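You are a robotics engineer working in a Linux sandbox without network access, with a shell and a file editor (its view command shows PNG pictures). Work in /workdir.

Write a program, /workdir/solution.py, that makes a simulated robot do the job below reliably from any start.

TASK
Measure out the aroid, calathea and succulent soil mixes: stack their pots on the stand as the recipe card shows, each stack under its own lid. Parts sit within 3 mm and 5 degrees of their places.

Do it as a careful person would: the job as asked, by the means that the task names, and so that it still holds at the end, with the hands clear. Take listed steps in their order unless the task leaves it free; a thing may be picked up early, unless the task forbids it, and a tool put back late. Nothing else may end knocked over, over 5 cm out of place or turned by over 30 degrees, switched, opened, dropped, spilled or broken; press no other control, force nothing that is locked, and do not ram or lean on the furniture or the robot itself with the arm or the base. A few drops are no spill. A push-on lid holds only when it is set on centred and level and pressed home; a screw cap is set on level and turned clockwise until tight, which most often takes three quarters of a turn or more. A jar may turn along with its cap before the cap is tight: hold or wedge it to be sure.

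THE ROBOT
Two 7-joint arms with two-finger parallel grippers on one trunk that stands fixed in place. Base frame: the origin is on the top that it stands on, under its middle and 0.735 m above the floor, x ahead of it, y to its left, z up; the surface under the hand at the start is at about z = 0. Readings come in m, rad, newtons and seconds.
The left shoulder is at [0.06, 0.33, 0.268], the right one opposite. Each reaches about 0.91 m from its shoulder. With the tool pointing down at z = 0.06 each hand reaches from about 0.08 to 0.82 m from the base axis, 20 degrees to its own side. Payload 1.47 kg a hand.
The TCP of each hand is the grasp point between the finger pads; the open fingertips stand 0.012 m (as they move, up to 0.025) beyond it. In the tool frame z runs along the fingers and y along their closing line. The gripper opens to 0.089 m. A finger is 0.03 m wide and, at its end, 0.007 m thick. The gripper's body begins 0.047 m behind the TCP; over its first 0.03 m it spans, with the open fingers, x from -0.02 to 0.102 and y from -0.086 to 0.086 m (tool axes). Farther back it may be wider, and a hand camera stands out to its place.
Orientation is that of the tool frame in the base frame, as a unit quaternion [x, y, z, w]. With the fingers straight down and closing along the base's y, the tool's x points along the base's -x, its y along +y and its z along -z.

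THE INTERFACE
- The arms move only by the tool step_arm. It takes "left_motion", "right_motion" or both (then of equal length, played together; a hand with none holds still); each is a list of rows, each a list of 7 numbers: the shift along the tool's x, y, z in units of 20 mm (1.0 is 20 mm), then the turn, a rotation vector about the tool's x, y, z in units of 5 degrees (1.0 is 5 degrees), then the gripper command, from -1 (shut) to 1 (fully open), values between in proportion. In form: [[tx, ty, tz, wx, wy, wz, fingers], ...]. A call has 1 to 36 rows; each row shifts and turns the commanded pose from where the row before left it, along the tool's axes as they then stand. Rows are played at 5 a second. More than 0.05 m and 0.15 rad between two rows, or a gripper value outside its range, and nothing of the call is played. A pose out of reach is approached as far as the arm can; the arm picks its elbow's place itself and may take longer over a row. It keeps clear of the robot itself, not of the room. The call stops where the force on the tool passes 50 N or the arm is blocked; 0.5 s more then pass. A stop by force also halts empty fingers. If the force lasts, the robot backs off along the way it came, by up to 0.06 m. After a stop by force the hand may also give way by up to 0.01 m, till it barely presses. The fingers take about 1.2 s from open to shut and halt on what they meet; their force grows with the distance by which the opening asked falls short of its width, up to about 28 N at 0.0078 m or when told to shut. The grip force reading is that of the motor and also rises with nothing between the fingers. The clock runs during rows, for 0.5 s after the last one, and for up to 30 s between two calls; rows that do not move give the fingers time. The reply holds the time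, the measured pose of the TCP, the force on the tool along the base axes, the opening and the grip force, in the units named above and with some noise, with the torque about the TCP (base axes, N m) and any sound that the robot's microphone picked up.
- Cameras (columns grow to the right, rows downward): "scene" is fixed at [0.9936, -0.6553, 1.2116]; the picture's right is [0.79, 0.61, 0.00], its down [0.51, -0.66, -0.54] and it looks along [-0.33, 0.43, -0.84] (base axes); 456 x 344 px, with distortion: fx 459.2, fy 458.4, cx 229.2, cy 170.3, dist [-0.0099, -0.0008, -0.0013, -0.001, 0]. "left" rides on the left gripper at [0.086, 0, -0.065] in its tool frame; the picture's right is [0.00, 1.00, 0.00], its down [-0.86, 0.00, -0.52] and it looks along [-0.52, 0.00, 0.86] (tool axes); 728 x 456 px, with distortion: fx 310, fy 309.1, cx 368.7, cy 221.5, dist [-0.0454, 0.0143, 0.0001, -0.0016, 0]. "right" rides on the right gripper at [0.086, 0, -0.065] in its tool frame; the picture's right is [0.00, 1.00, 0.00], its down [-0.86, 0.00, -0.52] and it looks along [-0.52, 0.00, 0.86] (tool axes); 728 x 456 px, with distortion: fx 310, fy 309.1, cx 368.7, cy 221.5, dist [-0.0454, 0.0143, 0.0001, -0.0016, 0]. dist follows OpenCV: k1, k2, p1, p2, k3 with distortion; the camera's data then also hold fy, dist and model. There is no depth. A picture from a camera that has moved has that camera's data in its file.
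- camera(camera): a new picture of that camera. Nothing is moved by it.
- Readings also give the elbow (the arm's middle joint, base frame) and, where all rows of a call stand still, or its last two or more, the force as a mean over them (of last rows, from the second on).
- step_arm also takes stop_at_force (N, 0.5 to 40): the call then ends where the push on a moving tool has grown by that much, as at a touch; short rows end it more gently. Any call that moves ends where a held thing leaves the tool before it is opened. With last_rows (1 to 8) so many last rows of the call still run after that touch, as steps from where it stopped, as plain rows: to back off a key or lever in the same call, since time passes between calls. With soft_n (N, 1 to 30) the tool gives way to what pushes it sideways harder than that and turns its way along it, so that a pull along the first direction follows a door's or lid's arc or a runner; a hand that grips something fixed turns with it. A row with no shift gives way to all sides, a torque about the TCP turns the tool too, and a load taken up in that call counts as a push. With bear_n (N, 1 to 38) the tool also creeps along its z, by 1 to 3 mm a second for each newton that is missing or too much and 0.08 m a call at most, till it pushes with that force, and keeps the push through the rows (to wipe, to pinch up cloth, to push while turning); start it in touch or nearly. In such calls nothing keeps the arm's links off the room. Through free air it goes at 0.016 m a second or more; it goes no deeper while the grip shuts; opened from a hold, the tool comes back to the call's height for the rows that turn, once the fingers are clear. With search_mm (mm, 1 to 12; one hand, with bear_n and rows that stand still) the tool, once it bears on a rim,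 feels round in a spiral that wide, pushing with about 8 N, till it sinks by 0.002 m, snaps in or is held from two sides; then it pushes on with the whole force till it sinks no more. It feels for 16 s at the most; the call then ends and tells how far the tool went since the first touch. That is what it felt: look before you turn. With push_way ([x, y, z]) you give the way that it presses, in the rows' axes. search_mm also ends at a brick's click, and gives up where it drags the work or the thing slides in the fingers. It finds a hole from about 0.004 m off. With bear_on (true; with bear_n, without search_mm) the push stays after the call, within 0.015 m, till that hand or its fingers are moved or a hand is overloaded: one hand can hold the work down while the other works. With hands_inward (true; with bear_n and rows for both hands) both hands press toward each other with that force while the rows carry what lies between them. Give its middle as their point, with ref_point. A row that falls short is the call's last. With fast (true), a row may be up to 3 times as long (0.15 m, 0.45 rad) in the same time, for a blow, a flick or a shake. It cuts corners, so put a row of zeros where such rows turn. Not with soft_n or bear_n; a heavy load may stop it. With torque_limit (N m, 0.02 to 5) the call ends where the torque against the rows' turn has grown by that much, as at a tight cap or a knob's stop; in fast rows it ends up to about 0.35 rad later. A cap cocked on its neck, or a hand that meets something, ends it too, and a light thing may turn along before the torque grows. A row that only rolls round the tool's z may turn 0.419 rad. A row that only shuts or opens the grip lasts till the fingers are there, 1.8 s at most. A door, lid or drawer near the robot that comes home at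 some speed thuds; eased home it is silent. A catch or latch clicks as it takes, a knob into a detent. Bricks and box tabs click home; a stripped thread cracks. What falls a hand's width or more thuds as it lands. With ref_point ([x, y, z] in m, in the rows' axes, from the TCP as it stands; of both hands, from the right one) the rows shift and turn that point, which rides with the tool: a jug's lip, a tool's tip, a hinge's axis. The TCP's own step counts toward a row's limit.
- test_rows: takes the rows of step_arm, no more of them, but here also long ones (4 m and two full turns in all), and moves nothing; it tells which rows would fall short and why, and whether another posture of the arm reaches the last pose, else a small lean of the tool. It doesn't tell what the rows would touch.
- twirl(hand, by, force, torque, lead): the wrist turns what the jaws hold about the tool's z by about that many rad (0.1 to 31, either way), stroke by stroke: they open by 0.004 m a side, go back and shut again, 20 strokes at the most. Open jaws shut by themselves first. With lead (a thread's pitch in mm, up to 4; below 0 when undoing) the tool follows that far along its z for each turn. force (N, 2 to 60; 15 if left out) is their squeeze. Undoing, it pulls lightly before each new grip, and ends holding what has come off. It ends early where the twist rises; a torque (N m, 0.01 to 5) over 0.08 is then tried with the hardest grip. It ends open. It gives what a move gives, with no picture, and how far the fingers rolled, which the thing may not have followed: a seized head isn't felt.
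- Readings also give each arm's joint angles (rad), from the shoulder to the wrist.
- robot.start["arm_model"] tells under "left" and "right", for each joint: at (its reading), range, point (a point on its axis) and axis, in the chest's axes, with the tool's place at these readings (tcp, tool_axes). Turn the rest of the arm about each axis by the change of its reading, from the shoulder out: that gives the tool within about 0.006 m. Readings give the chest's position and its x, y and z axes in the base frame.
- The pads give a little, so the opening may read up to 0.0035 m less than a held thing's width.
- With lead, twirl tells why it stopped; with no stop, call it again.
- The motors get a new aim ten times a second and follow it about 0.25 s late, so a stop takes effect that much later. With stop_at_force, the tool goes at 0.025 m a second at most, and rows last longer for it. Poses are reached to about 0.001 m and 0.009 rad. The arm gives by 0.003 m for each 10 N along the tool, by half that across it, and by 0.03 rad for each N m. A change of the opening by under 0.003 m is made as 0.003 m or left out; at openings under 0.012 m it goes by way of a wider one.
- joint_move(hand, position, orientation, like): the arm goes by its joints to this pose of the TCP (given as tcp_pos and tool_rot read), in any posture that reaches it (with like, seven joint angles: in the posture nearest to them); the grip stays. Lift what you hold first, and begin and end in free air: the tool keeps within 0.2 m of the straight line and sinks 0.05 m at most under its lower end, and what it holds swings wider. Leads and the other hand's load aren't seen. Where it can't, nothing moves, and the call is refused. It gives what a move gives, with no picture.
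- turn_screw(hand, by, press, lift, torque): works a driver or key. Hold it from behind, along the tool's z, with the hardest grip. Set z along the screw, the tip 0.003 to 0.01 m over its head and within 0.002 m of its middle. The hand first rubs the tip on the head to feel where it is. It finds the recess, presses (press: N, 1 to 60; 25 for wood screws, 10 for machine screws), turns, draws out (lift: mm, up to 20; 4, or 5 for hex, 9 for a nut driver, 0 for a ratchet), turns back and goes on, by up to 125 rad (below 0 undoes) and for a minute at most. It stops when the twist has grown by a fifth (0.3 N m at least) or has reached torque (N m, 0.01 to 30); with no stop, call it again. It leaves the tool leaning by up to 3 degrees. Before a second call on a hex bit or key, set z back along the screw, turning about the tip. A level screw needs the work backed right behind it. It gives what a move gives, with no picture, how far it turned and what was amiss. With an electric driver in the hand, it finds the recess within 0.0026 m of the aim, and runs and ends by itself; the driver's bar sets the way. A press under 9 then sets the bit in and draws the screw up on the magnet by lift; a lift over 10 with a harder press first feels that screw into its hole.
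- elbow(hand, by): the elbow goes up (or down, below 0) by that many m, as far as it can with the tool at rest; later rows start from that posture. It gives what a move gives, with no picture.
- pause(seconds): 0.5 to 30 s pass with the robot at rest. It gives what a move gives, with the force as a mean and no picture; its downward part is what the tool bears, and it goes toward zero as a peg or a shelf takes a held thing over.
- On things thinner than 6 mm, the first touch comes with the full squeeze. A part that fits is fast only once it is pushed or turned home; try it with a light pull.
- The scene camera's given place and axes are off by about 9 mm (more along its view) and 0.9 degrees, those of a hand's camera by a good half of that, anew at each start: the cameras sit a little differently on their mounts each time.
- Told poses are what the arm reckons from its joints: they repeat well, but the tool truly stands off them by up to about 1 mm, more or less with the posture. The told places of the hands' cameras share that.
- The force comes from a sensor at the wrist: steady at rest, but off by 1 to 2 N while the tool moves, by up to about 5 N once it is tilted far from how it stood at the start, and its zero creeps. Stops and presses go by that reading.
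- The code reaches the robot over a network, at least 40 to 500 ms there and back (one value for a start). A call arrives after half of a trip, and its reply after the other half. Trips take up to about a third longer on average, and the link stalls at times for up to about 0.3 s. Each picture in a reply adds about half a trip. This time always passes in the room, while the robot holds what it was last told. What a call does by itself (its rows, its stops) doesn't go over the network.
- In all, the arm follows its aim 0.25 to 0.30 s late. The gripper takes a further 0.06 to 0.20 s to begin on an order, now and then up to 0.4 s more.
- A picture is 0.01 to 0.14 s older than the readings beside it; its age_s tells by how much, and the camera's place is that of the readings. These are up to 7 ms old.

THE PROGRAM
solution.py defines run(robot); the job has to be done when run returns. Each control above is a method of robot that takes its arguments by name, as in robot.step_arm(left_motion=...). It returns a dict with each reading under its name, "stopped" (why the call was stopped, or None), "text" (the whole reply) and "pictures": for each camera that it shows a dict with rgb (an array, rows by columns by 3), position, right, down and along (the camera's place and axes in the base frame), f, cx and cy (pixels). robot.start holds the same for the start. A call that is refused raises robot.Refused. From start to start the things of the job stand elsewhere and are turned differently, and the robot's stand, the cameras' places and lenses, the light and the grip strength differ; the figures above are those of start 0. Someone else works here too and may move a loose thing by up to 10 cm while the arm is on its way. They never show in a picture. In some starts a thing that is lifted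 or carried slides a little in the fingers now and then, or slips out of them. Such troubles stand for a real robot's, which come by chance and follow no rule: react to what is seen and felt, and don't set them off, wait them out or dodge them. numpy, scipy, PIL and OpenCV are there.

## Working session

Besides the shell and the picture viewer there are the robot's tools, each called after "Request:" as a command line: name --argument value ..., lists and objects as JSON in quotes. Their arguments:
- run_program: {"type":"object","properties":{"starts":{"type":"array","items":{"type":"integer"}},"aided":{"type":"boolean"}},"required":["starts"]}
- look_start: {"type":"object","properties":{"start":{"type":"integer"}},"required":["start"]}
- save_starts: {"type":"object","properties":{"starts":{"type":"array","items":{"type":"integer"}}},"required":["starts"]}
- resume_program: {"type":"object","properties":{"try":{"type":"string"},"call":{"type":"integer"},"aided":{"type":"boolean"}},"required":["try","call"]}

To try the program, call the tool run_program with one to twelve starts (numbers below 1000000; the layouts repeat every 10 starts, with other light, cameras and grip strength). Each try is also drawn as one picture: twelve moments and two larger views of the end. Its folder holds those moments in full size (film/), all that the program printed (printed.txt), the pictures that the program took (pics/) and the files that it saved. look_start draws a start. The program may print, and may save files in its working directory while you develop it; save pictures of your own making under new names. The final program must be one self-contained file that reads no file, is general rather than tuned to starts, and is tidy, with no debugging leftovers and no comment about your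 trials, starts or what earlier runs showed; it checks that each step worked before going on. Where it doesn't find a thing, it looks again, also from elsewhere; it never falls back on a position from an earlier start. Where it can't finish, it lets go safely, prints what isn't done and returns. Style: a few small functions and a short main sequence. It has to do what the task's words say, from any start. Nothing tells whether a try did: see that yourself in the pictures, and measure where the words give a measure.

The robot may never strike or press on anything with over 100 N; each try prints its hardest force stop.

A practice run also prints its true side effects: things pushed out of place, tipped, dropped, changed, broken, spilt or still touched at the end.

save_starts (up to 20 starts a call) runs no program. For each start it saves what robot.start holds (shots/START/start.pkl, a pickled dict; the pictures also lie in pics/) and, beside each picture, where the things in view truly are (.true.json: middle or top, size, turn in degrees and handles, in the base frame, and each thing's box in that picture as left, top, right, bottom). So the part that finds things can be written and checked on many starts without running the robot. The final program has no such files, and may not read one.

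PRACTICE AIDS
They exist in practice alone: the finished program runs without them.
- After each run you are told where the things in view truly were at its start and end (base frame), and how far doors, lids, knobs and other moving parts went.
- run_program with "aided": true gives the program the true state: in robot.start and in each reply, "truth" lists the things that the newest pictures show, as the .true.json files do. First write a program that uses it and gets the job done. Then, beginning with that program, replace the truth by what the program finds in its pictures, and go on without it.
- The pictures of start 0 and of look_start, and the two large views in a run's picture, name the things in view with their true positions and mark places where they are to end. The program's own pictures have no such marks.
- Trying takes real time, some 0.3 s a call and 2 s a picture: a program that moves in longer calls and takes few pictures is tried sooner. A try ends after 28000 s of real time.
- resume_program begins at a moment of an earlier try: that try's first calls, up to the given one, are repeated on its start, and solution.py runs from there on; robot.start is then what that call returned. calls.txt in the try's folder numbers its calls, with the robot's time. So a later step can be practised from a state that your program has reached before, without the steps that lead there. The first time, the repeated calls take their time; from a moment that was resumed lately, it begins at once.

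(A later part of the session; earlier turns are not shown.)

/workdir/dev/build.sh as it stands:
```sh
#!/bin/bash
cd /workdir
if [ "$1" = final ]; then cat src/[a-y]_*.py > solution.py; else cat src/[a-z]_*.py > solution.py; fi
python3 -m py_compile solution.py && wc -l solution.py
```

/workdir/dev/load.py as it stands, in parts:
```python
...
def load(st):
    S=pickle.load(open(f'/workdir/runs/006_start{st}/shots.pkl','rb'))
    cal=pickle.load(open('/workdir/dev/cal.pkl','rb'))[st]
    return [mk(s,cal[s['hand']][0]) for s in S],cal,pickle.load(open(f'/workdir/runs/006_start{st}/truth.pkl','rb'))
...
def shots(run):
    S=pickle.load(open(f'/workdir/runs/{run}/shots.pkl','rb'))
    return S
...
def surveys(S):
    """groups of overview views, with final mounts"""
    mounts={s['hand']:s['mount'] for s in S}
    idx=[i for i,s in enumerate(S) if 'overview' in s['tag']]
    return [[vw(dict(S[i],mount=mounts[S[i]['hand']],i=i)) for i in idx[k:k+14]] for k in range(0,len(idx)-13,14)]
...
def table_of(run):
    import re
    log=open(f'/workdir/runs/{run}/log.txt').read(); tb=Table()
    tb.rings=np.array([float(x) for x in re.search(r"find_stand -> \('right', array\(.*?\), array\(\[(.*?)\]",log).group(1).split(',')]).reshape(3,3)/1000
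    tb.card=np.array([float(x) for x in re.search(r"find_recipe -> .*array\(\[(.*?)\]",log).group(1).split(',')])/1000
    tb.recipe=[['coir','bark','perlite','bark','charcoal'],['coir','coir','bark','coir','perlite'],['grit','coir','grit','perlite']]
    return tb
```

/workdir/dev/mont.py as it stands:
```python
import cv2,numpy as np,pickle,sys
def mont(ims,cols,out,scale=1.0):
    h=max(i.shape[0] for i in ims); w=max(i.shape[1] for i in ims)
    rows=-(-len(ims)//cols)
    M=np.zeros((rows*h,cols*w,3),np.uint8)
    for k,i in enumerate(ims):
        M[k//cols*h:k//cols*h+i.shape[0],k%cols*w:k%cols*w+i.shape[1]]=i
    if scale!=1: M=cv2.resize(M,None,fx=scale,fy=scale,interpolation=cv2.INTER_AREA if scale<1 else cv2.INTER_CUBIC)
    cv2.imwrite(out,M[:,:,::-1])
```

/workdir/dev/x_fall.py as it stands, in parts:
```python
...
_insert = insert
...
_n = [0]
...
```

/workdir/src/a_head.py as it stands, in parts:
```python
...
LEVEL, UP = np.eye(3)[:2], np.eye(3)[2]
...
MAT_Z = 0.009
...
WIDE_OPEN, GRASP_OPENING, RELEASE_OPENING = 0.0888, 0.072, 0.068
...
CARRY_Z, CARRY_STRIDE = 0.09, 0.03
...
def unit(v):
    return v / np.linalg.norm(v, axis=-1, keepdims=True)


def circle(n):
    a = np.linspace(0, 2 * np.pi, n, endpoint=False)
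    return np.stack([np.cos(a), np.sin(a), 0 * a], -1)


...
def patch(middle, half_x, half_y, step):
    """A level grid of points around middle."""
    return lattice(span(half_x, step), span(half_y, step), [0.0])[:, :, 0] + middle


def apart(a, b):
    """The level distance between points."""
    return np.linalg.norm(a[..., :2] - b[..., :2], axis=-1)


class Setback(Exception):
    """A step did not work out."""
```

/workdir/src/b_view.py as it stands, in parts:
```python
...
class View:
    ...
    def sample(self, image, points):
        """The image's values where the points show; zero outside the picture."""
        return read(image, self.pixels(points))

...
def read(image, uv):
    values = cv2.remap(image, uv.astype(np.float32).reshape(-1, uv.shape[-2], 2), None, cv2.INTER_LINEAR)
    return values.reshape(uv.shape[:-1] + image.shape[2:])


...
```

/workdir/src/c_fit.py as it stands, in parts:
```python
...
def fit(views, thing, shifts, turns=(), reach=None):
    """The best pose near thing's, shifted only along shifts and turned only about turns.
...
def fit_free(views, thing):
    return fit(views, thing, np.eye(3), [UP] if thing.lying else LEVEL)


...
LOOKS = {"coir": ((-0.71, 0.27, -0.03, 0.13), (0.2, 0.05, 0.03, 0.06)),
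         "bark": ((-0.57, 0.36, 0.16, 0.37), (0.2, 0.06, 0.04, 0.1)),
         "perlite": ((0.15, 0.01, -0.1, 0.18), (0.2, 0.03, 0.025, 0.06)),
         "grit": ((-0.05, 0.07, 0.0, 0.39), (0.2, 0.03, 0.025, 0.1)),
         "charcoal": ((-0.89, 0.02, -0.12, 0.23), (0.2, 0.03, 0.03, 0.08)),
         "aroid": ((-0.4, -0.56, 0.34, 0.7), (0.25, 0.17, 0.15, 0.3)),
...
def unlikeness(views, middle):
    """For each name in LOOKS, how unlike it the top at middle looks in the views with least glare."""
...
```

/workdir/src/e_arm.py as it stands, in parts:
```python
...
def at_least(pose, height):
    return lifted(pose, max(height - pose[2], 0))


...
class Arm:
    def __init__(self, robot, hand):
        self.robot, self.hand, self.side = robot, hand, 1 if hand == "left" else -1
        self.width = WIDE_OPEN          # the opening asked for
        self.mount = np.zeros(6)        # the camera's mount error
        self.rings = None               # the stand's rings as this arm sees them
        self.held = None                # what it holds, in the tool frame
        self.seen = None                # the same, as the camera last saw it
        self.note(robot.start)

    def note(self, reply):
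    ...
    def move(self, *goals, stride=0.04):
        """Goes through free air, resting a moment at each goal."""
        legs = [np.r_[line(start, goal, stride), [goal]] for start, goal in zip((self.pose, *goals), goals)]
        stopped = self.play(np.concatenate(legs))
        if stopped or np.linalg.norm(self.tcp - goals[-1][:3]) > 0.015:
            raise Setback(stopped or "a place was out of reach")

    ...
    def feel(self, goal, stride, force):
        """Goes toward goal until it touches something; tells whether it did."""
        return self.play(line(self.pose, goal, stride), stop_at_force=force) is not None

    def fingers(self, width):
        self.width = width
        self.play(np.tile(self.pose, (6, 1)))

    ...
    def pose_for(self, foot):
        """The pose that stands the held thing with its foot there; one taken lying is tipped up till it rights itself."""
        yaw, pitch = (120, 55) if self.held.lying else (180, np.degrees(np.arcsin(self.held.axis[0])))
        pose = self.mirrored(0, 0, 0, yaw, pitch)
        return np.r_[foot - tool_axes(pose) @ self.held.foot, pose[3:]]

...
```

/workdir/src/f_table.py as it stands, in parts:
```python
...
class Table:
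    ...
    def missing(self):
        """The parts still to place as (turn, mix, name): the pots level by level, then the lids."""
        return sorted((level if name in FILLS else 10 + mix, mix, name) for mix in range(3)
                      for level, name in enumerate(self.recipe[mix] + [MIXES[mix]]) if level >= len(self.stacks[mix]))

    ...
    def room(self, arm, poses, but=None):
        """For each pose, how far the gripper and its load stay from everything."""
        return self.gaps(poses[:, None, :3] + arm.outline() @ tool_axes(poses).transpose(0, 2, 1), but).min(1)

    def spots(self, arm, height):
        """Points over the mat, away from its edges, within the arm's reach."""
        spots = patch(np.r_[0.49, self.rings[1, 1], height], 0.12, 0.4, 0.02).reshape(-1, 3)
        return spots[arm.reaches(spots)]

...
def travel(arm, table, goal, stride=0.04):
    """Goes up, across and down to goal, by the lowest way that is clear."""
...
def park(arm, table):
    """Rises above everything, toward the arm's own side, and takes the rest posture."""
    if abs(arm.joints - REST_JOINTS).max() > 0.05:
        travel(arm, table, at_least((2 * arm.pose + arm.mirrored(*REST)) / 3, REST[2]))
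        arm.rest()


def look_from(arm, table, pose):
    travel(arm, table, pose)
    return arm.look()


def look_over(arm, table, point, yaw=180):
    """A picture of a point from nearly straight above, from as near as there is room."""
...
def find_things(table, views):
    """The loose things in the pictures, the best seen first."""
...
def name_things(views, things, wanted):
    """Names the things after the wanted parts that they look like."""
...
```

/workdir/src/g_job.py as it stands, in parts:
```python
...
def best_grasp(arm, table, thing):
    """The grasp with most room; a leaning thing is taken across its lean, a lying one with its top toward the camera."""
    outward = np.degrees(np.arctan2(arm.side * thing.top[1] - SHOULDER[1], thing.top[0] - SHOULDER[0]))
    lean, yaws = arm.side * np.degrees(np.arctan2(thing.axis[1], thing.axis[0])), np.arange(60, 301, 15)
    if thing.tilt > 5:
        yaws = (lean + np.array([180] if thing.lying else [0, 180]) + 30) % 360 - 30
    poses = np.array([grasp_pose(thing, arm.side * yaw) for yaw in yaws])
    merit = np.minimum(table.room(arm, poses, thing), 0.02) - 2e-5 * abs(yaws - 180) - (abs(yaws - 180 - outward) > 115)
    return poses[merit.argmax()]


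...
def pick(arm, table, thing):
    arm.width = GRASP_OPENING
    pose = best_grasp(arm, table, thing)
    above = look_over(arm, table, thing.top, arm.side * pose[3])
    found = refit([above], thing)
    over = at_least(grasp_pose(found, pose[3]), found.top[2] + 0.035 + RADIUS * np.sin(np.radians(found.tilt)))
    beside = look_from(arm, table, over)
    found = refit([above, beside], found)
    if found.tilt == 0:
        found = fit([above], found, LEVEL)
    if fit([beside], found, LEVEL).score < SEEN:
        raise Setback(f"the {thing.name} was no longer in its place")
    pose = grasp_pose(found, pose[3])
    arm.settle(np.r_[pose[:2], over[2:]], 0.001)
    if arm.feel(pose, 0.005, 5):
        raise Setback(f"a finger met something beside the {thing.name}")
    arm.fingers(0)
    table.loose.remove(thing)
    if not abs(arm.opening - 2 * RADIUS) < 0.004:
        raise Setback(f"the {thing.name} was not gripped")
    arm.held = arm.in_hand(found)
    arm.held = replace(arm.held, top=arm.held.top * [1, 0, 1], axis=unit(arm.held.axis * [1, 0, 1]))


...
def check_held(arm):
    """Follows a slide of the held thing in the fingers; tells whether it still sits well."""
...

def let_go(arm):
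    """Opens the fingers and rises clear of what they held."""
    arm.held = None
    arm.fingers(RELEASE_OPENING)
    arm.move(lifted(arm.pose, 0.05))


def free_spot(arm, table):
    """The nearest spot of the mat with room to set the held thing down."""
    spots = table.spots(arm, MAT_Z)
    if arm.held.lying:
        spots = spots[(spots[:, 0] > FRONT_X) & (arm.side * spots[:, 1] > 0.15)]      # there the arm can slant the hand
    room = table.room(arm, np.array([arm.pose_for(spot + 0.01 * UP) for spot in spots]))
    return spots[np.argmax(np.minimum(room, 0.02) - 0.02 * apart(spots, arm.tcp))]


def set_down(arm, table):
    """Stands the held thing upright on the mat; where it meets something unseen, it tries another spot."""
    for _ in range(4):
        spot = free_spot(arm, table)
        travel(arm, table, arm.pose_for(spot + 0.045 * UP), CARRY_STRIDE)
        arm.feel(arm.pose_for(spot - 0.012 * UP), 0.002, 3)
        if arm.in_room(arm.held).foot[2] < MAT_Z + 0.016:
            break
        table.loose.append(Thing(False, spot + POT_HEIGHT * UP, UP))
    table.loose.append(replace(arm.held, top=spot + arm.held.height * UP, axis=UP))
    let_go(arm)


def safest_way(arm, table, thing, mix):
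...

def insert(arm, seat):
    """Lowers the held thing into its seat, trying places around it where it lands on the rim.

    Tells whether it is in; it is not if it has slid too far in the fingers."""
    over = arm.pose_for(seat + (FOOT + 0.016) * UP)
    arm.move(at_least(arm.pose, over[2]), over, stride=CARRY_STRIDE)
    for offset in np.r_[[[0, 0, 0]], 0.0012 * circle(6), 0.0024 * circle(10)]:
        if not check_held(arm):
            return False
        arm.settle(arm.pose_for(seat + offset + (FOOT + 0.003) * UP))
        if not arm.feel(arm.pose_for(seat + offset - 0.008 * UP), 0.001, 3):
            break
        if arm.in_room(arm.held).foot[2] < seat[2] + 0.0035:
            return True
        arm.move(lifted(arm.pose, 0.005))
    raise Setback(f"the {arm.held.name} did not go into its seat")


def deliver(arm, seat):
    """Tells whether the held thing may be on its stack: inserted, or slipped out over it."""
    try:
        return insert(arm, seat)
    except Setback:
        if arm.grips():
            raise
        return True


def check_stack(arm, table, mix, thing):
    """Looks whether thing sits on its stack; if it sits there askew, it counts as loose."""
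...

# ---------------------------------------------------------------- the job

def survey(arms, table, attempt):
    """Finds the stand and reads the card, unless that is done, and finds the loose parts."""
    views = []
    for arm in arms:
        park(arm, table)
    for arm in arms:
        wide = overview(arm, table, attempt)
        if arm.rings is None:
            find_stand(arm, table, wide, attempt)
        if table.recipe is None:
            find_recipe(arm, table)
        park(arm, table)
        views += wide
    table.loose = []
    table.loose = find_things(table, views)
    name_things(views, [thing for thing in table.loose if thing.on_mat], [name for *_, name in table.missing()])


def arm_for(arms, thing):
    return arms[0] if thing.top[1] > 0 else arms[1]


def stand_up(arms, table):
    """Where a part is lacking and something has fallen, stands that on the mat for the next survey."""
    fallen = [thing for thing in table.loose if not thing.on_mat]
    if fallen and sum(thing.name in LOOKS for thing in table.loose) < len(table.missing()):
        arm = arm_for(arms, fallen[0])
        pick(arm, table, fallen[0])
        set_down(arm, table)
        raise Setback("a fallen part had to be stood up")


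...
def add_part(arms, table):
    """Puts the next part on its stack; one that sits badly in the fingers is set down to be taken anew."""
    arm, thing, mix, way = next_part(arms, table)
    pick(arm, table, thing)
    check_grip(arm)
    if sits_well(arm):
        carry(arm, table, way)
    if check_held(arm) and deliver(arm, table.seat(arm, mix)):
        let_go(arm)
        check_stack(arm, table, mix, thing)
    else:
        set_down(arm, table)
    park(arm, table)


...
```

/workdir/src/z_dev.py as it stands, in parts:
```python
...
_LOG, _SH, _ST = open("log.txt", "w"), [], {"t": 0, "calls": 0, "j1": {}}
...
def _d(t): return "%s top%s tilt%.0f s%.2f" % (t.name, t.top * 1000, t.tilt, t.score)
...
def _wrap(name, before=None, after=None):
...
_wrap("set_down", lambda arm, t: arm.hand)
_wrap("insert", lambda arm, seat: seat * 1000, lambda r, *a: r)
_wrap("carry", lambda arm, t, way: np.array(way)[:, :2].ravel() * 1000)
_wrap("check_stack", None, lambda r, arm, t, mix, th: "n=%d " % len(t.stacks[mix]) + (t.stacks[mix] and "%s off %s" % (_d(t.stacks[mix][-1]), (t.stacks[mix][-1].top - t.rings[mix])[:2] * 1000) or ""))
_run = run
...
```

```bash
cd /workdir; cp -r src keep/src_015; cat > /tmp/ed.py <<'EOF'
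def sub(p,a,b):
    s=open(p).read(); assert s.count(a)==1,(p,a,s.count(a)); open(p,'w').write(s.replace(a,b))
EOF
python3 - <<'EOF'
exec(open('/tmp/ed.py').read())
G='src/g_job.py'; E='src/e_arm.py'; Z='src/z_dev.py'
sub(E,'''        self.seen = None                # the same, as the camera last saw it
''','''        self.seen = None                # the same, as the camera last saw it
        self.errand = None              # the mix and part that it took over the stand and has not accounted for
''')
sub(G,'''(arm.side * spots[:, 1] > 0.15)]      # there the arm can slant the hand''','''(arm.side * spots[:, 1] > 0.2)]       # there the hand can slant''')
sub(G,'''np.minimum(room, 0.02) - 0.02 * apart(spots, arm.tcp)''','''np.minimum(room, 0.03) - 0.02 * apart(spots, arm.tcp)''')
sub(G,'''        travel(arm, table, arm.pose_for(spot + 0.045 * UP), CARRY_STRIDE)
''','''        over = arm.pose_for(spot + 0.045 * UP)
        travel(arm, table, np.r_[at_least(over, CARRY_Z)[:4], 0], CARRY_STRIDE)
        arm.move(over)
''')
sub(G,'''    table.loose.append(replace(arm.held, top=spot + arm.held.height * UP, axis=UP))
    let_go(arm)
''','''    table.loose.append(replace(arm.held, top=spot + arm.held.height * UP, axis=UP))
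    arm.errand = None
    let_go(arm)
''')
sub(G,'''def insert(arm, seat):
    """Lowers the held thing into its seat, trying places around it where it lands on the rim.

    Tells whether it is in; it is not if it has slid too far in the fingers."""
''','''def insert(arm, table, mix):
    """Lowers the held thing into its seat, trying places around it where it lands on the rim.

    Tells whether it is in; it is not if it has slid too far in the fingers."""
    arm.errand, seat = (mix, arm.held), table.seat(arm, mix)
''')
s=open(G).read()
a=s.index('def deliver('); b=s.index('# ---------------------------------------------------------------- the job')
s=s[:a]+'''def check_stack(arm, table):
    """Looks whether the part that the arm brought sits on its stack; if it sits askew, takes it off again."""
    mix, thing = arm.errand
    seat = table.seat(arm, mix)
    expected = replace(thing, top=seat + thing.height * UP, axis=UP)
    views = [look_over(arm, table, expected.top)]
    views.append(look_from(arm, table, np.r_[expected.top + 0.055 * UP, arm.side * 180, 0]))
    seated = fit(views[:1], expected, LEVEL, reach=(3, 3))
    upright = fit(views, seated, np.eye(3))
    free = fit_free(views, fit(views, expected, 1.5 * np.eye(3), reach=(8, 8, 6)))
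    in_place = apart(seated.top, seat) < 0.004 and abs(upright.top[2] - expected.top[2]) < 0.005
    if in_place and upright.score > max(0.24, 0.8 * free.score):
        table.stacks[mix].append(replace(seated, top=seated.top - arm.rings[mix] + table.rings[mix]))
        arm.errand = None
    elif free.score > 0.25 and free.top[2] > expected.top[2] - 0.005:
        table.loose.append(free)
        pick(arm, table, free)
        set_down(arm, table)
    else:
        arm.errand = None
        raise Setback(f"the {thing.name} was not on its stack")


'''+s[b:]
open(G,'w').write(s)
sub(G,'''    if check_held(arm) and deliver(arm, table.seat(arm, mix)):
        let_go(arm)
        check_stack(arm, table, mix, thing)
''','''    if check_held(arm) and insert(arm, table, mix):
        let_go(arm)
        check_stack(arm, table)
''')
sub(G,'''    fallen = [thing for thing in table.loose if not thing.on_mat]
    if fallen and sum(thing.name in LOOKS for thing in table.loose) < len(table.missing()):
        arm = arm_for(arms, fallen[0])
        pick(arm, table, fallen[0])
        set_down(arm, table)
        raise Setback("a fallen part had to be stood up")
''','''    fallen = next((thing for thing in table.loose if not thing.on_mat), None)
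    if fallen and sum(thing.name in LOOKS for thing in table.loose) < len(table.missing()):
        arm = arm_for(arms, fallen)
        near = [thing for thing in table.loose if thing is not fallen and apart(thing.middle, fallen.middle) < 0.08]
        hemmed_in = near and table.room(arm, best_grasp(arm, table, fallen)[None], fallen) < 0.004
        pick(arm, table, min(near, key=lambda thing: apart(thing.middle, fallen.middle)) if hemmed_in else fallen)
        set_down(arm, table)
        raise Setback("a part had fallen over")
''')
sub(G,'''    """Where a part is lacking and something has fallen, stands that on the mat for the next survey."""''',
'''    """Where a part is lacking and something has fallen, stands that on the mat, or makes room to do so."""''')
sub(G,'''    outward = np.degrees(''','''    arm.width = GRASP_OPENING
    outward = np.degrees(''')
sub(G,'''    arm.width = GRASP_OPENING
    pose = best_grasp(arm, table, thing)''','''    pose = best_grasp(arm, table, thing)''')
sub(G,'''            let_go(arm)
    park(arm, table)


def works''','''            let_go(arm)
    if arm.errand:
        check_stack(arm, table)
    park(arm, table)


def give_up(arm):
    """Lowers what is still held until it rests on something, and lets go."""
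    if arm.width < RELEASE_OPENING:
        arm.feel(np.r_[arm.tcp[:2], MAT_Z + 0.028, arm.pose[3:]], 0.002, 3)
        let_go(arm)


def works''')
sub(G,'''        for arm in arms:
            any(works(back_off, arm, table) for _ in range(3))
''','''        if not all(any(works(back_off, arm, table) for _ in range(4)) for arm in arms):
            break
    for arm in arms:
        works(give_up, arm)
''')
sub(Z,'''_wrap("insert", lambda arm, seat: seat * 1000, lambda r, *a: r)''','''_wrap("insert", lambda arm, t, mix: t.seat(arm, mix) * 1000, lambda r, *a: r)''')
sub(Z,'''_wrap("check_stack", None, lambda r, arm, t, mix, th: "n=%d " % len(t.stacks[mix]) + (t.stacks[mix] and "%s off %s" % (_d(t.stacks[mix][-1]), (t.stacks[mix][-1].top - t.rings[mix])[:2] * 1000) or ""))''',
'''def _cs(r, arm, t):
    mix = _ST["mix"]
    return "n=%d " % len(t.stacks[mix]) + (t.stacks[mix] and "%s off %s" % (_d(t.stacks[mix][-1]), (t.stacks[mix][-1].top - t.rings[mix])[:2] * 1000) or "")
_wrap("check_stack", lambda arm, t: _ST.update(mix=arm.errand[0]) or arm.errand[0], _cs)''')
EOF
cat dev/x_fall.py; cat dev/load.py; cat dev/b8.py; dev/build.sh
```

```text
_build = build
def build(arms, table, attempt):
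    if attempt: return _build(arms, table, attempt)
    survey(arms, table, 0)
    rng = np.random.default_rng(int(abs(arms[0].mount[0]) * 1e7))
    pots = [t for t in table.loose if not t.lid and t.tilt == 0 and t.name in LOOKS]; rng.shuffle(pots)
    for k in range(3):
        a = pots.pop(); arm = arm_for(arms, a)
        pick(arm, table, a)
        if k < 2:
            spots = table.spots(arm, MAT_Z); spots = spots[(spots[:, 0] > 0.5) & (spots[:, 0] < 0.58) & (spots[:, 1] * arm.side > 0.15) & (abs(spots[:, 1] - table.rings[1, 1]) < 0.37)]
            spot = spots[np.argmax(np.min([apart(spots, t.top) for t in table.loose], 0))]
            yaw = rng.choice([90, 110, 130, 260])
            travel(arm, table, np.r_[spot[:2], 0.14, arm.side * yaw, 0])
            arm.move(np.r_[spot[:2], 0.14, arm.side * yaw, 75])
            arm.feel(np.r_[spot[:2], 0.075, arm.side * yaw, 75], 0.005, 4)
            arm.held = None; arm.fingers(0.075); arm.move(lifted(arm.pose, 0.1))
        else:
            b = [t for t in table.loose if arm.reaches(t.top) and t.top[0] > 0.46 and t.name in LOOKS and t.top[2] < 0.05][0]
            spot = b.top + [0.006, 0.002, 0]
            travel(arm, table, np.r_[spot[:2], CARRY_Z, arm.side * 180, 0], CARRY_STRIDE)
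            arm.held = None; arm.fingers(0.075); arm.move(lifted(arm.pose, 0.1))
        table.loose.append(replace(a, top=np.r_[spot[:2], 0.08]))
        park(arm, table)
    raise Setback("test mischief done")

_insert = insert
_slips = {3: 0.55, 5: 1.0, 8: 0.8, 11: 0.3, 15: 1.0, 17: 0.7}
_n = [0]
def insert(arm, seat):
    _n[0] += 1
    if _n[0] in _slips:
        over = arm.pose_for(seat + (FOOT + 0.016) * UP); up = at_least(arm.pose, over[2]); k = _slips[_n[0]]
        arm.move(up, stride=CARRY_STRIDE)
        P = line(up, up + k * (over - up), CARRY_STRIDE)
        if len(P) > 2: arm.play(P[:-2])
        arm.width = 0.062; arm.play(P[-2:]); arm.play(np.tile(arm.pose, (2, 1))); arm.fingers(0)
        v = arm.look(); T = _SH[-1]["truth"] or []
        _log("TESTSLIP", k, arm.held.name, seat * 1000, "opening %.1f" % (arm.opening * 1000))
        raise Setback("test slip")
    return _insert(arm, seat)
import sys,pickle,glob,os,time
sys.path.insert(0,'/workdir/dev')
from mont import mont
exec(''.join(open(f).read() for f in sorted(glob.glob('/workdir/src/[a-y]_*.py'))))
np.set_printoptions(precision=2,suppress=True,linewidth=170)
STARTS=[20,22,24,25,26,29,31,33]
def mk(s,m=np.zeros(6)):
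    v=View(s,s['tcp'],s['rot'],s['opening'],m); v.s=s; return v
def load(st):
    S=pickle.load(open(f'/workdir/runs/006_start{st}/shots.pkl','rb'))
    cal=pickle.load(open('/workdir/dev/cal.pkl','rb'))[st]
    return [mk(s,cal[s['hand']][0]) for s in S],cal,pickle.load(open(f'/workdir/runs/006_start{st}/truth.pkl','rb'))
def crop(v,c,curves,half=110,z=4,gain=1):
    u=v.pixels(c); x0,y0=int(u[0])-half,int(u[1])-half
    M=np.float32([[z,0,-x0*z+(z-1)/2],[0,z,-y0*z+(z-1)/2]])
    im=cv2.warpAffine(np.clip(v.rgb*gain,0,255).astype(np.uint8),M,(2*half*z,2*half*z),flags=cv2.INTER_CUBIC)
    for P,col in curves:
        for q in (v.pixels(P)-[x0,y0])*z+(z-1)/2: cv2.circle(im,(int(round(q[0])),int(round(q[1]))),1,col,-1)
    return im
def shots(run):
    S=pickle.load(open(f'/workdir/runs/{run}/shots.pkl','rb'))
    return S
def vw(s):
    s=dict(s,rgb=cv2.imdecode(s['jpg'],1)); return mk(s,s['mount'])
def surveys(S):
    """groups of overview views, with final mounts"""
    mounts={s['hand']:s['mount'] for s in S}
    idx=[i for i,s in enumerate(S) if 'overview' in s['tag']]
    return [[vw(dict(S[i],mount=mounts[S[i]['hand']],i=i)) for i in idx[k:k+14]] for k in range(0,len(idx)-13,14)]
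def truth_of(views):
    T={}
    for v in views:
        for t in v.s['truth'] or []: T[tuple(t['centre'])]=t
    return list(T.values())
def table_of(run):
    import re
    log=open(f'/workdir/runs/{run}/log.txt').read(); tb=Table()
    tb.rings=np.array([float(x) for x in re.search(r"find_stand -> \('right', array\(.*?\), array\(\[(.*?)\]",log).group(1).split(',')]).reshape(3,3)/1000
    tb.card=np.array([float(x) for x in re.search(r"find_recipe -> .*array\(\[(.*?)\]",log).group(1).split(',')])/1000
    tb.recipe=[['coir','bark','perlite','bark','charcoal'],['coir','coir','bark','coir','perlite'],['grit','coir','grit','perlite']]
    return tb
exec(open('/workdir/dev/load.py').read())
import re
for run in sys.argv[1:]:
  S=shots(run); SS=surveys(S); log=open(f'/workdir/runs/{run}/log.txt').read()
  picks=[int(x) for x in re.findall(r"find_things -> pic (\d+)",log)]
  for k,V in enumerate(SS):
    tb=table_of(run)
    parts=log.split('find_things')
    if k<len(parts)-1 and not run.startswith('011'):
      for n,name,top in re.findall(r"check_stack -> n=(\d) (\w+) top\[(.*?)\]",'find_things'.join(parts[:k+1])):
        top=np.array(top.split(),float)/1000; tb.stacks[apart(tb.rings,top).argmin()].append(Thing(name in MIXES,top,UP,name=name))
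    t0=time.process_time(); F=find_things(tb,V); want=[n for *_,n in tb.missing()]; name_things(V,[f for f in F if f.on_mat],want)
    print(run,k,'want',len(want),'named',sum(f.name in LOOKS for f in F),'%.0fs'%(time.process_time()-t0),[("fallen" if not f.on_mat else f.name,(f.middle*1000).round().tolist(),round(f.tilt),round(float(f.score),2)) for f in F if f.name not in LOOKS or f.score<0.3],flush=True)
1052 solution.py
```

```bash
cd /workdir; ls runs; du -sh runs; cat > dev/g1.py <<'EOF'
exec(open('/workdir/dev/load.py').read())
import re
# first survey of every run: things found, named; store the disc samples
out=[]
for run in sorted(os.listdir('runs')):
  if not os.path.exists(f'runs/{run}/shots.pkl') or run[:3] not in ('010','011','012','013','014','015'): continue
  try:
    S=shots(run); V=surveys(S)[0]; tb=table_of(run)
  except Exception as e: print(run,'skip',e); continue
  F=find_things(tb,V); want=[n for *_,n in tb.missing()]; name_things(V,[f for f in F if f.on_mat],want)
  mat = patch(np.array([0.5, 0.03, MAT_Z]), 0.13, 0.36, 0.005)
  G=[np.median(v.sample(v.rgb, mat)[v.sample(v.clear, mat) > 0.99], 0) for v in V]
  for f in F:
    middle=f.top-(not f.lid)*0.009*f.axis
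    disc = (middle + circle(24)[:, None] * np.linspace(0.003, 0.014, 12)[:, None]).reshape(-1, 3)
    rec=[(v.sample(v.rgb,disc),g,unit(v.place-middle)) for v,g in zip(V,G) if v.sample(v.clear, disc).min() > 0.99]
    u=unlikeness(V,middle); u0=unlikeness(V,np.r_[f.top[:2],0.036])
    out.append(dict(run=run,name=f.name,top=f.top,tilt=f.tilt,score=f.score,rec=rec,u=u,u0=u0))
  us=[(o['name'],round(o['u'].get(o['name'],9),2),round(min(v for k,v in o['u'].items() if k!=o['name']),2)) for o in out if o['run']==run]
  print(run,len(F),sum(f.name in LOOKS for f in F),[x for x in us if x[1]>1.1 or x[2]-x[1]<0.3],flush=True)
  del S,V
pickle.dump(out,open('dev/g1.pkl','wb'))
EOF
timeout 570 python3 dev/g1.py
```

```text
006_start20
006_start22
006_start24
006_start25
006_start26
006_start29
006_start31
006_start33
010_start40
010_start41
010_start42
010_start43
010_start44
010_start45
011_start56
011_start57
011_start58
011_start59
012_start60
012_start61
012_start62
012_start63
012_start64
012_start65
012_start66
012_start67
012_start68
012_start69
013_start70
013_start71
013_start72
013_start73
013_start74
013_start75
013_start76
013_start77
013_start78
013_start79
013_start86
013_start87
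014_start90
014_start91
014_start93
015_start91
015_start93
015_start95
6.3G	runs
010_start40 17 17 [('bark', np.float64(1.11), np.float64(1.65))]
010_start41 17 17 []
010_start42 17 17 [('bark', np.float64(1.11), np.float64(1.96))]
010_start43 17 17 [('bark', np.float64(1.21), np.float64(1.76))]
010_start44 17 17 []
010_start45 17 17 []
011_start56 17 17 []
011_start57 17 17 [('bark', np.float64(1.16), np.float64(1.72))]
011_start58 17 17 []
011_start59 17 17 []
012_start60 17 17 [('bark', np.float64(1.26), np.float64(1.6))]
012_start61 18 17 [('charcoal', np.float64(1.12), np.float64(2.07)), ('part', 9, np.float64(1.83))]
012_start62 17 17 []
012_start63 17 17 [('bark', np.float64(1.17), np.float64(1.71))]
012_start64 17 17 [('bark', np.float64(1.21), np.float64(1.55))]
012_start65 17 17 []
012_start66 17 17 []
```

```bash
cd /workdir; python3 - <<'EOF'
exec(open('/tmp/ed.py').read())
X='dev/x_fall.py'
sub(X,'''def insert(arm, seat):
    _n[0] += 1
    if _n[0] in _slips:
''','''ATTEMPTS = 20
def insert(arm, table, mix):
    _n[0] += 1
    if _n[0] in _slips:
        arm.errand, seat = (mix, arm.held), table.seat(arm, mix)
''')
sub(X,'return _insert(arm, seat)','return _insert(arm, table, mix)')
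sub(X,'_slips = {3: 0.55, 5: 1.0, 8: 0.8, 11: 0.3, 15: 1.0, 17: 0.7}','_slips = {3: 0.6, 6: 1.0, 9: 0.9, 13: 0.95, 18: 1.0}')
EOF
(nohup python3 dev/g1.py > dev/g1.txt 2>&1 &) ; sleep 2; dev/build.sh; cat dev/x_fall.py >> solution.py; python3 -m py_compile solution.py; cat dev/summ.sh
```

```text
1052 solution.py
#!/bin/bash
for d in /workdir/runs/$1_start*; do echo "== ${d##*_}" hops $(( $(grep -c "feel True" $d/log.txt) - $(grep -c "insert -> True" $d/log.txt) - $(grep -c " set_down" $d/log.txt) )) regrips $(grep -c " set_down" $d/log.txt) $(grep END $d/log.txt | sed 's/.*END j1min,-j1max,elbow x,-y,z//; s/array//g; s/[][{}(.]//g; s/  */ /g'); grep -h "SETBACK\|Trace\|Error" $d/log.txt | cut -c1-130; grep -h STOP $d/log.txt | awk '{print "     at",$(NF-3),$(NF-2),$(NF-1),$NF}'; done
```

Request:
run_program --starts '[91,93,96,98]' --aided true

```text
start 91: the program ran to its end; ended at 4192 s after 1760 calls; force stops 0; side effects: none; picture: runs/016_start91/film.png
truly, at the start (base frame, m): coco coir pot middle [0.527, -0.18, 0.027], turned -11.0 degrees; orchid bark pot middle [0.377, 0.321, 0.027], turned 36.0 degrees; perlite pot middle [0.508, 0.438, 0.027], turned -36.0 degrees; orchid bark pot middle [0.623, -0.275, 0.027], turned 24.0 degrees; charcoal pot middle [0.527, 0.086, 0.027], turned -12.0 degrees; aroid lid middle [0.36, 0.414, 0.019], turned -129.0 degrees; coco coir pot middle [0.537, -0.282, 0.027], turned 9.0 degrees; coco coir pot middle [0.62, 0.213, 0.027], turned 167.0 degrees; orchid bark pot middle [0.596, -0.384, 0.027], turned 91.0 degrees; coco coir pot middle [0.495, 0.319, 0.027], turned 90.0 degrees; perlite pot middle [0.56, -0.107, 0.027], turned 89.0 degrees; calathea lid middle [0.634, -0.052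, 0.019], turned -18.0 degrees; grit pot middle [0.633, 0.395, 0.027], turned 35.0 degrees; coco coir pot middle [0.633, 0.086, 0.027], turned -2.0 degrees; grit pot middle [0.382, -0.238, 0.027], turned -14.0 degrees; perlite pot middle [0.384, -0.381, 0.027], turned -139.0 degrees
truly, at the end (base frame, m): coco coir pot middle [0.4, -0.076, 0.059], turned -115.0 degrees; orchid bark pot middle [0.401, 0.016, 0.111], turned 36.0 degrees; perlite pot middle [0.402, 0.108, 0.141], turned -37.0 degrees; orchid bark pot middle [0.538, -0.005, 0.027], turned 89.0 degrees; charcoal pot middle [0.411, -0.225, 0.027], turned -156.0 degrees; aroid lid middle [0.36, 0.414, 0.019], turned -129.0 degrees; coco coir pot middle [0.401, 0.016, 0.081], turned 7.0 degrees; coco coir pot middle [0.401, 0.107, 0.081], turned 166.0 degrees; orchid bark pot middle [0.54, -0.175, 0.027], turned -40.0 degrees; coco coir pot middle [0.401, 0.015, 0.141], turned -99.0 degrees; perlite pot middle [0.53, -0.118, 0.027], turned -44.0 degrees; calathea lid middle [0.614, -0.285, 0.019], turned -37.0 degrees; grit pot middle [0.401, 0.106, 0.051], turned 35.0 degrees; coco coir pot middle [0.401, 0.015, 0.051], turned -40.0 degrees; grit pot middle [0.402, 0.108, 0.111], turned -15.0 degrees; perlite pot middle [0.384, -0.381, 0.027], turned -139.0 degrees
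Setback: the charcoal was no longer in its place.
Setback: test slip.
Setback: the coir was not on its stack.
Setback: test slip.
Setback: the coir was not on its stack.
Setback: the coir did not go into its seat.
Setback: the coir was no longer in its place.
Setback: the coir was no longer in its place.
Setback: the coir was no longer in its place.
Setback: test slip.
Setback: the coir was not on its stack.
Setback: a part had fallen over.
Setback: test slip.
Setback: test slip.
Setback: the charcoal was not on its stack.
Setback: a place was out of reach.
Setback: a place was out of reach.
Setback: a place was out of reach.
Setback: a place was out of reach.
Setback: a part had fallen over.
Setback: a part had fallen over.
Setback: the charcoal did not go into its seat.
Setback: the charcoal did not go into its seat.
Setback: the charcoal did not go into its seat.
Setback: the charcoal did not go into its seat.
Setback: the charcoal did not go into its seat.
Not done: charcoal for aroid, perlite for calathea, aroid for aroid, calathea for calathea, succulent for succulent.

start 93: the program ran to its end; ended at 3534 s after 1397 calls; force stops 0; side effects: mixes calathea on the floor; picture: runs/016_start93/film.png
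truly, at the start (base frame, m): coco coir pot middle [0.635, -0.254, 0.027], turned 180.0 degrees; orchid bark pot middle [0.49, 0.261, 0.027], turned -30.0 degrees; perlite pot middle [0.633, 0.311, 0.027], turned 13.0 degrees; orchid bark pot middle [0.539, -0.274, 0.027], turned -95.0 degrees; charcoal pot middle [0.629, 0.08, 0.027], turned 104.0 degrees; aroid lid middle [0.503, 0.42, 0.019], turned 17.0 degrees; coco coir pot middle [0.342, -0.368, 0.027], turned 7.0 degrees; coco coir pot middle [0.357, 0.322, 0.027], turned 90.0 degrees; orchid bark pot middle [0.374, -0.203, 0.027], turned -12.0 degrees; coco coir pot middle [0.389, 0.22, 0.027], turned -109.0 degrees; perlite pot middle [0.477, -0.174, 0.027], turned -128.0 degrees; calathea lid middle [0.527, 0.115, 0.019], turned 65.0 degrees; grit pot middle [0.616, 0.401, 0.027], turned 22.0 degrees; coco coir pot middle [0.59, 0.229, 0.027], turned -170.0 degrees; grit pot middle [0.598, -0.386, 0.027], turned -163.0 degrees; perlite pot middle [0.57, -0.109, 0.027], turned 87.0 degrees
truly, at the end (base frame, m): coco coir pot middle [0.401, 0.015, 0.051], turned -26.0 degrees; orchid bark pot middle [0.402, 0.014, 0.111], turned -30.0 degrees; perlite pot middle [0.402, 0.106, 0.141], turned 45.0 degrees; orchid bark pot middle [0.402, -0.076, 0.081], turned -104.0 degrees; charcoal pot middle [0.403, -0.076, 0.171], turned 179.0 degrees; aroid lid middle [0.503, 0.42, 0.019], turned 17.0 degrees; coco coir pot middle [0.402, 0.014, 0.141], turned 7.0 degrees; coco coir pot middle [0.402, 0.106, 0.081], turned -120.0 degrees; orchid bark pot middle [0.403, -0.076, 0.141], turned -73.0 degrees; coco coir pot middle [0.401, 0.014, 0.081], turned 162.0 degrees; calathea lid middle [0.629, 0.14,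 0.019], turned 90.0 degrees; grit pot middle [0.402, 0.106, 0.111], turned -9.0 degrees; coco coir pot middle [0.402, -0.077, 0.051], turned -170.0 degrees; grit pot middle [0.402, 0.107, 0.051], turned -167.0 degrees; perlite pot middle [0.403, -0.076, 0.111], turned 118.0 degrees; succulent lid middle [0.481, -0.396, 0.019], turned 87.0 degrees
Setback: test mischief done.
Setback: a part had fallen over.
Setback: a part had fallen over.
Setback: a part had fallen over.
Setback: a part had fallen over.
Setback: a part had fallen over.
Setback: a part had fallen over.
Setback: a part had fallen over.
Setback: test slip.
Setback: the grit was not on its stack.
Setback: test slip.
Setback: the bark was not on its stack.
Setback: a part had fallen over.
Setback: test slip.
Setback: the perlite was not on its stack.
Setback: a part had fallen over.
Setback: the perlite was no longer in its place.
Setback: test slip.
Setback: the perlite was not on its stack.
Setback: test slip.
Setback: the perlite was not on its stack.
Setback: no perlite was found.
Setback: no perlite was found.
Setback: no perlite was found.
Setback: no perlite was found.
Not done: perlite for calathea, aroid for aroid, calathea for calathea, succulent for succulent.

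start 96: the program ran to its end; ended at 3018 s after 1492 calls; force stops 0; side effects: none; picture: runs/016_start96/film.png
truly, at the start (base frame, m): coco coir pot middle [0.342, -0.197, 0.027], turned 82.0 degrees; orchid bark pot middle [0.358, 0.31, 0.027], turned -106.0 degrees; perlite pot middle [0.588, 0.532, 0.027], turned 65.0 degrees; orchid bark pot middle [0.439, -0.279, 0.027], turned 9.0 degrees; charcoal pot middle [0.635, 0.197, 0.027], turned -80.0 degrees; aroid lid middle [0.569, 0.4, 0.019], turned -15.0 degrees; coco coir pot middle [0.549, -0.206, 0.027], turned -158.0 degrees; coco coir pot middle [0.551, 0.237, 0.027], turned -15.0 degrees; orchid bark pot middle [0.344, -0.277, 0.027], turned -16.0 degrees; coco coir pot middle [0.381, 0.392, 0.027], turned 178.0 degrees; perlite pot middle [0.63, -0.179, 0.027], turned 68.0 degrees; calathea lid middle [0.531, 0.16, 0.019], turned 6.0 degrees; grit pot middle [0.481, 0.413, 0.027], turned -22.0 degrees; coco coir pot middle [0.629, 0.321, 0.027], turned 17.0 degrees; grit pot middle [0.521, 0.029, 0.027], turned -15.0 degrees; perlite pot middle [0.388, -0.09, 0.027], turned -59.0 degrees
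truly, at the end (base frame, m): coco coir pot middle [0.401, 0.023, 0.051], turned 127.0 degrees; orchid bark pot middle [0.401, 0.023, 0.141], turned 164.0 degrees; perlite pot middle [0.402, 0.208, 0.141], turned -47.0 degrees; orchid bark pot middle [0.4, 0.116, 0.111], turned -50.0 degrees; charcoal pot middle [0.402, 0.023, 0.171], turned -79.0 degrees; aroid lid middle [0.569, 0.4, 0.019], turned -15.0 degrees; coco coir pot middle [0.401, 0.115, 0.051], turned -157.0 degrees; coco coir pot middle [0.4, 0.116, 0.081], turned 15.0 degrees; orchid bark pot middle [0.402, 0.023, 0.081], turned -16.0 degrees; coco coir pot middle [0.401, 0.116, 0.141], turned 133.0 degrees; perlite pot middle [0.402, 0.023, 0.111], turned 98.0 degrees; calathea lid middle [0.552, 0.128, 0.019], turned -23.0 degrees; grit pot middle [0.402, 0.207, 0.051], turned 148.0 degrees; coco coir pot middle [0.402, 0.208, 0.081], turned 136.0 degrees; grit pot middle [0.401, 0.208, 0.111], turned -14.0 degrees; perlite pot middle [0.619, -0.101, 0.027], turned -134.0 degrees
Setback: stopped in row 10 (left hand): the arm was blocked (upper arm on something outside); the commanded pose is now the measured one.
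Setback: a part had fallen over.
Setback: test slip.
Setback: the grit was not on its stack.
Setback: a part had fallen over.
Setback: a part had fallen over.
Setback: test slip.
Setback: the bark was not on its stack.
Setback: a part had fallen over.
Setback: a part had fallen over.
Setback: test slip.
Setback: the perlite was not on its stack.
Setback: a finger met something beside the perlite.
Setback: the perlite was no longer in its place.
Setback: the perlite was no longer in its place.
Setback: the perlite was no longer in its place.
Setback: the perlite was no longer in its place.
Setback: the perlite was no longer in its place.
Setback: test slip.
Setback: the perlite was not on its stack.
Setback: the perlite was no longer in its place.
Setback: the perlite was no longer in its place.
Setback: the perlite was no longer in its place.
Setback: the perlite was no longer in its place.
Not done: perlite for calathea, aroid for aroid, calathea for calathea, succulent for succulent.

start 98: the program ran to its end; ended at 2795 s after 1429 calls; force stops 0; side effects: none; picture: runs/016_start98/film.png
truly, at the start (base frame, m): coco coir pot middle [0.635, -0.201, 0.027], turned 0.0 degrees; orchid bark pot middle [0.599, 0.022, 0.027], turned 169.0 degrees; perlite pot middle [0.56, 0.317, 0.027], turned -160.0 degrees; orchid bark pot middle [0.579, -0.421, 0.027], turned -163.0 degrees; charcoal pot middle [0.366, 0.387, 0.027], turned -42.0 degrees; aroid lid middle [0.496, 0.403, 0.019], turned -22.0 degrees; coco coir pot middle [0.483, -0.28, 0.027], turned 140.0 degrees; coco coir pot middle [0.33, 0.302, 0.027], turned -98.0 degrees; orchid bark pot middle [0.427, -0.413, 0.027], turned -95.0 degrees; coco coir pot middle [0.389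, 0.22, 0.027], turned -109.0 degrees; perlite pot middle [0.512, 0.032, 0.027], turned 109.0 degrees; calathea lid middle [0.374, -0.169, 0.019], turned -85.0 degrees; grit pot middle [0.584, 0.409, 0.027], turned -157.0 degrees; coco coir pot middle [0.574, 0.156, 0.027], turned -34.0 degrees; grit pot middle [0.615, -0.07, 0.027], turned -36.0 degrees; perlite pot middle [0.528, -0.09, 0.027], turned 113.0 degrees
truly, at the end (base frame, m): coco coir pot middle [0.402, 0.015, 0.051], turned 0.0 degrees; orchid bark pot middle [0.402, -0.078, 0.081], turned 69.0 degrees; perlite pot middle [0.402, 0.105, 0.141], turned -152.0 degrees; orchid bark pot middle [0.402, -0.078, 0.141], turned -162.0 degrees; charcoal pot middle [0.402, -0.078, 0.171], turned -42.0 degrees; aroid lid middle [0.496, 0.403, 0.019], turned -22.0 degrees; coco coir pot middle [0.402, -0.077, 0.051], turned 140.0 degrees; coco coir pot middle [0.402, 0.014, 0.081], turned -128.0 degrees; orchid bark pot middle [0.402, 0.015, 0.111], turned -95.0 degrees; coco coir pot middle [0.402, 0.106, 0.081], turned 161.0 degrees; perlite pot middle [0.402, -0.078, 0.111], turned 20.0 degrees; calathea lid middle [0.374, -0.169, 0.019], turned -85.0 degrees; grit pot middle [0.402, 0.107, 0.051], turned 173.0 degrees; coco coir pot middle [0.402, 0.015, 0.141], turned -151.0 degrees; grit pot middle [0.402, 0.106, 0.111], turned -6.0 degrees; succulent lid middle [0.552, -0.207, 0.019], turned -177.0 degrees
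Setback: stopped in row 11 (right hand): the arm was blocked; the commanded pose is now the measured one.
Setback: test slip.
Setback: the coir was not on its stack.
Setback: a part had fallen over.
Setback: a part had fallen over.
Setback: test slip.
Setback: the bark was not on its stack.
Setback: a part had fallen over.
Setback: a part had fallen over.
Setback: a part had fallen over.
Setback: test slip.
Setback: the perlite was not on its stack.
Setback: test slip.
Setback: the perlite was not on its stack.
Setback: the part was no longer in its place.
Setback: the perlite was no longer in its place.
Setback: a part had fallen over.
Setback: the perlite was no longer in its place.
Setback: the perlite was no longer in its place.
Setback: the perlite was no longer in its place.
Setback: test slip.
Setback: the perlite was not on its stack.
Setback: no perlite was found.
Setback: no perlite was found.
Setback: the part was no longer in its place.
Not done: perlite for calathea, aroid for aroid, calathea for calathea, succulent for succulent.
```

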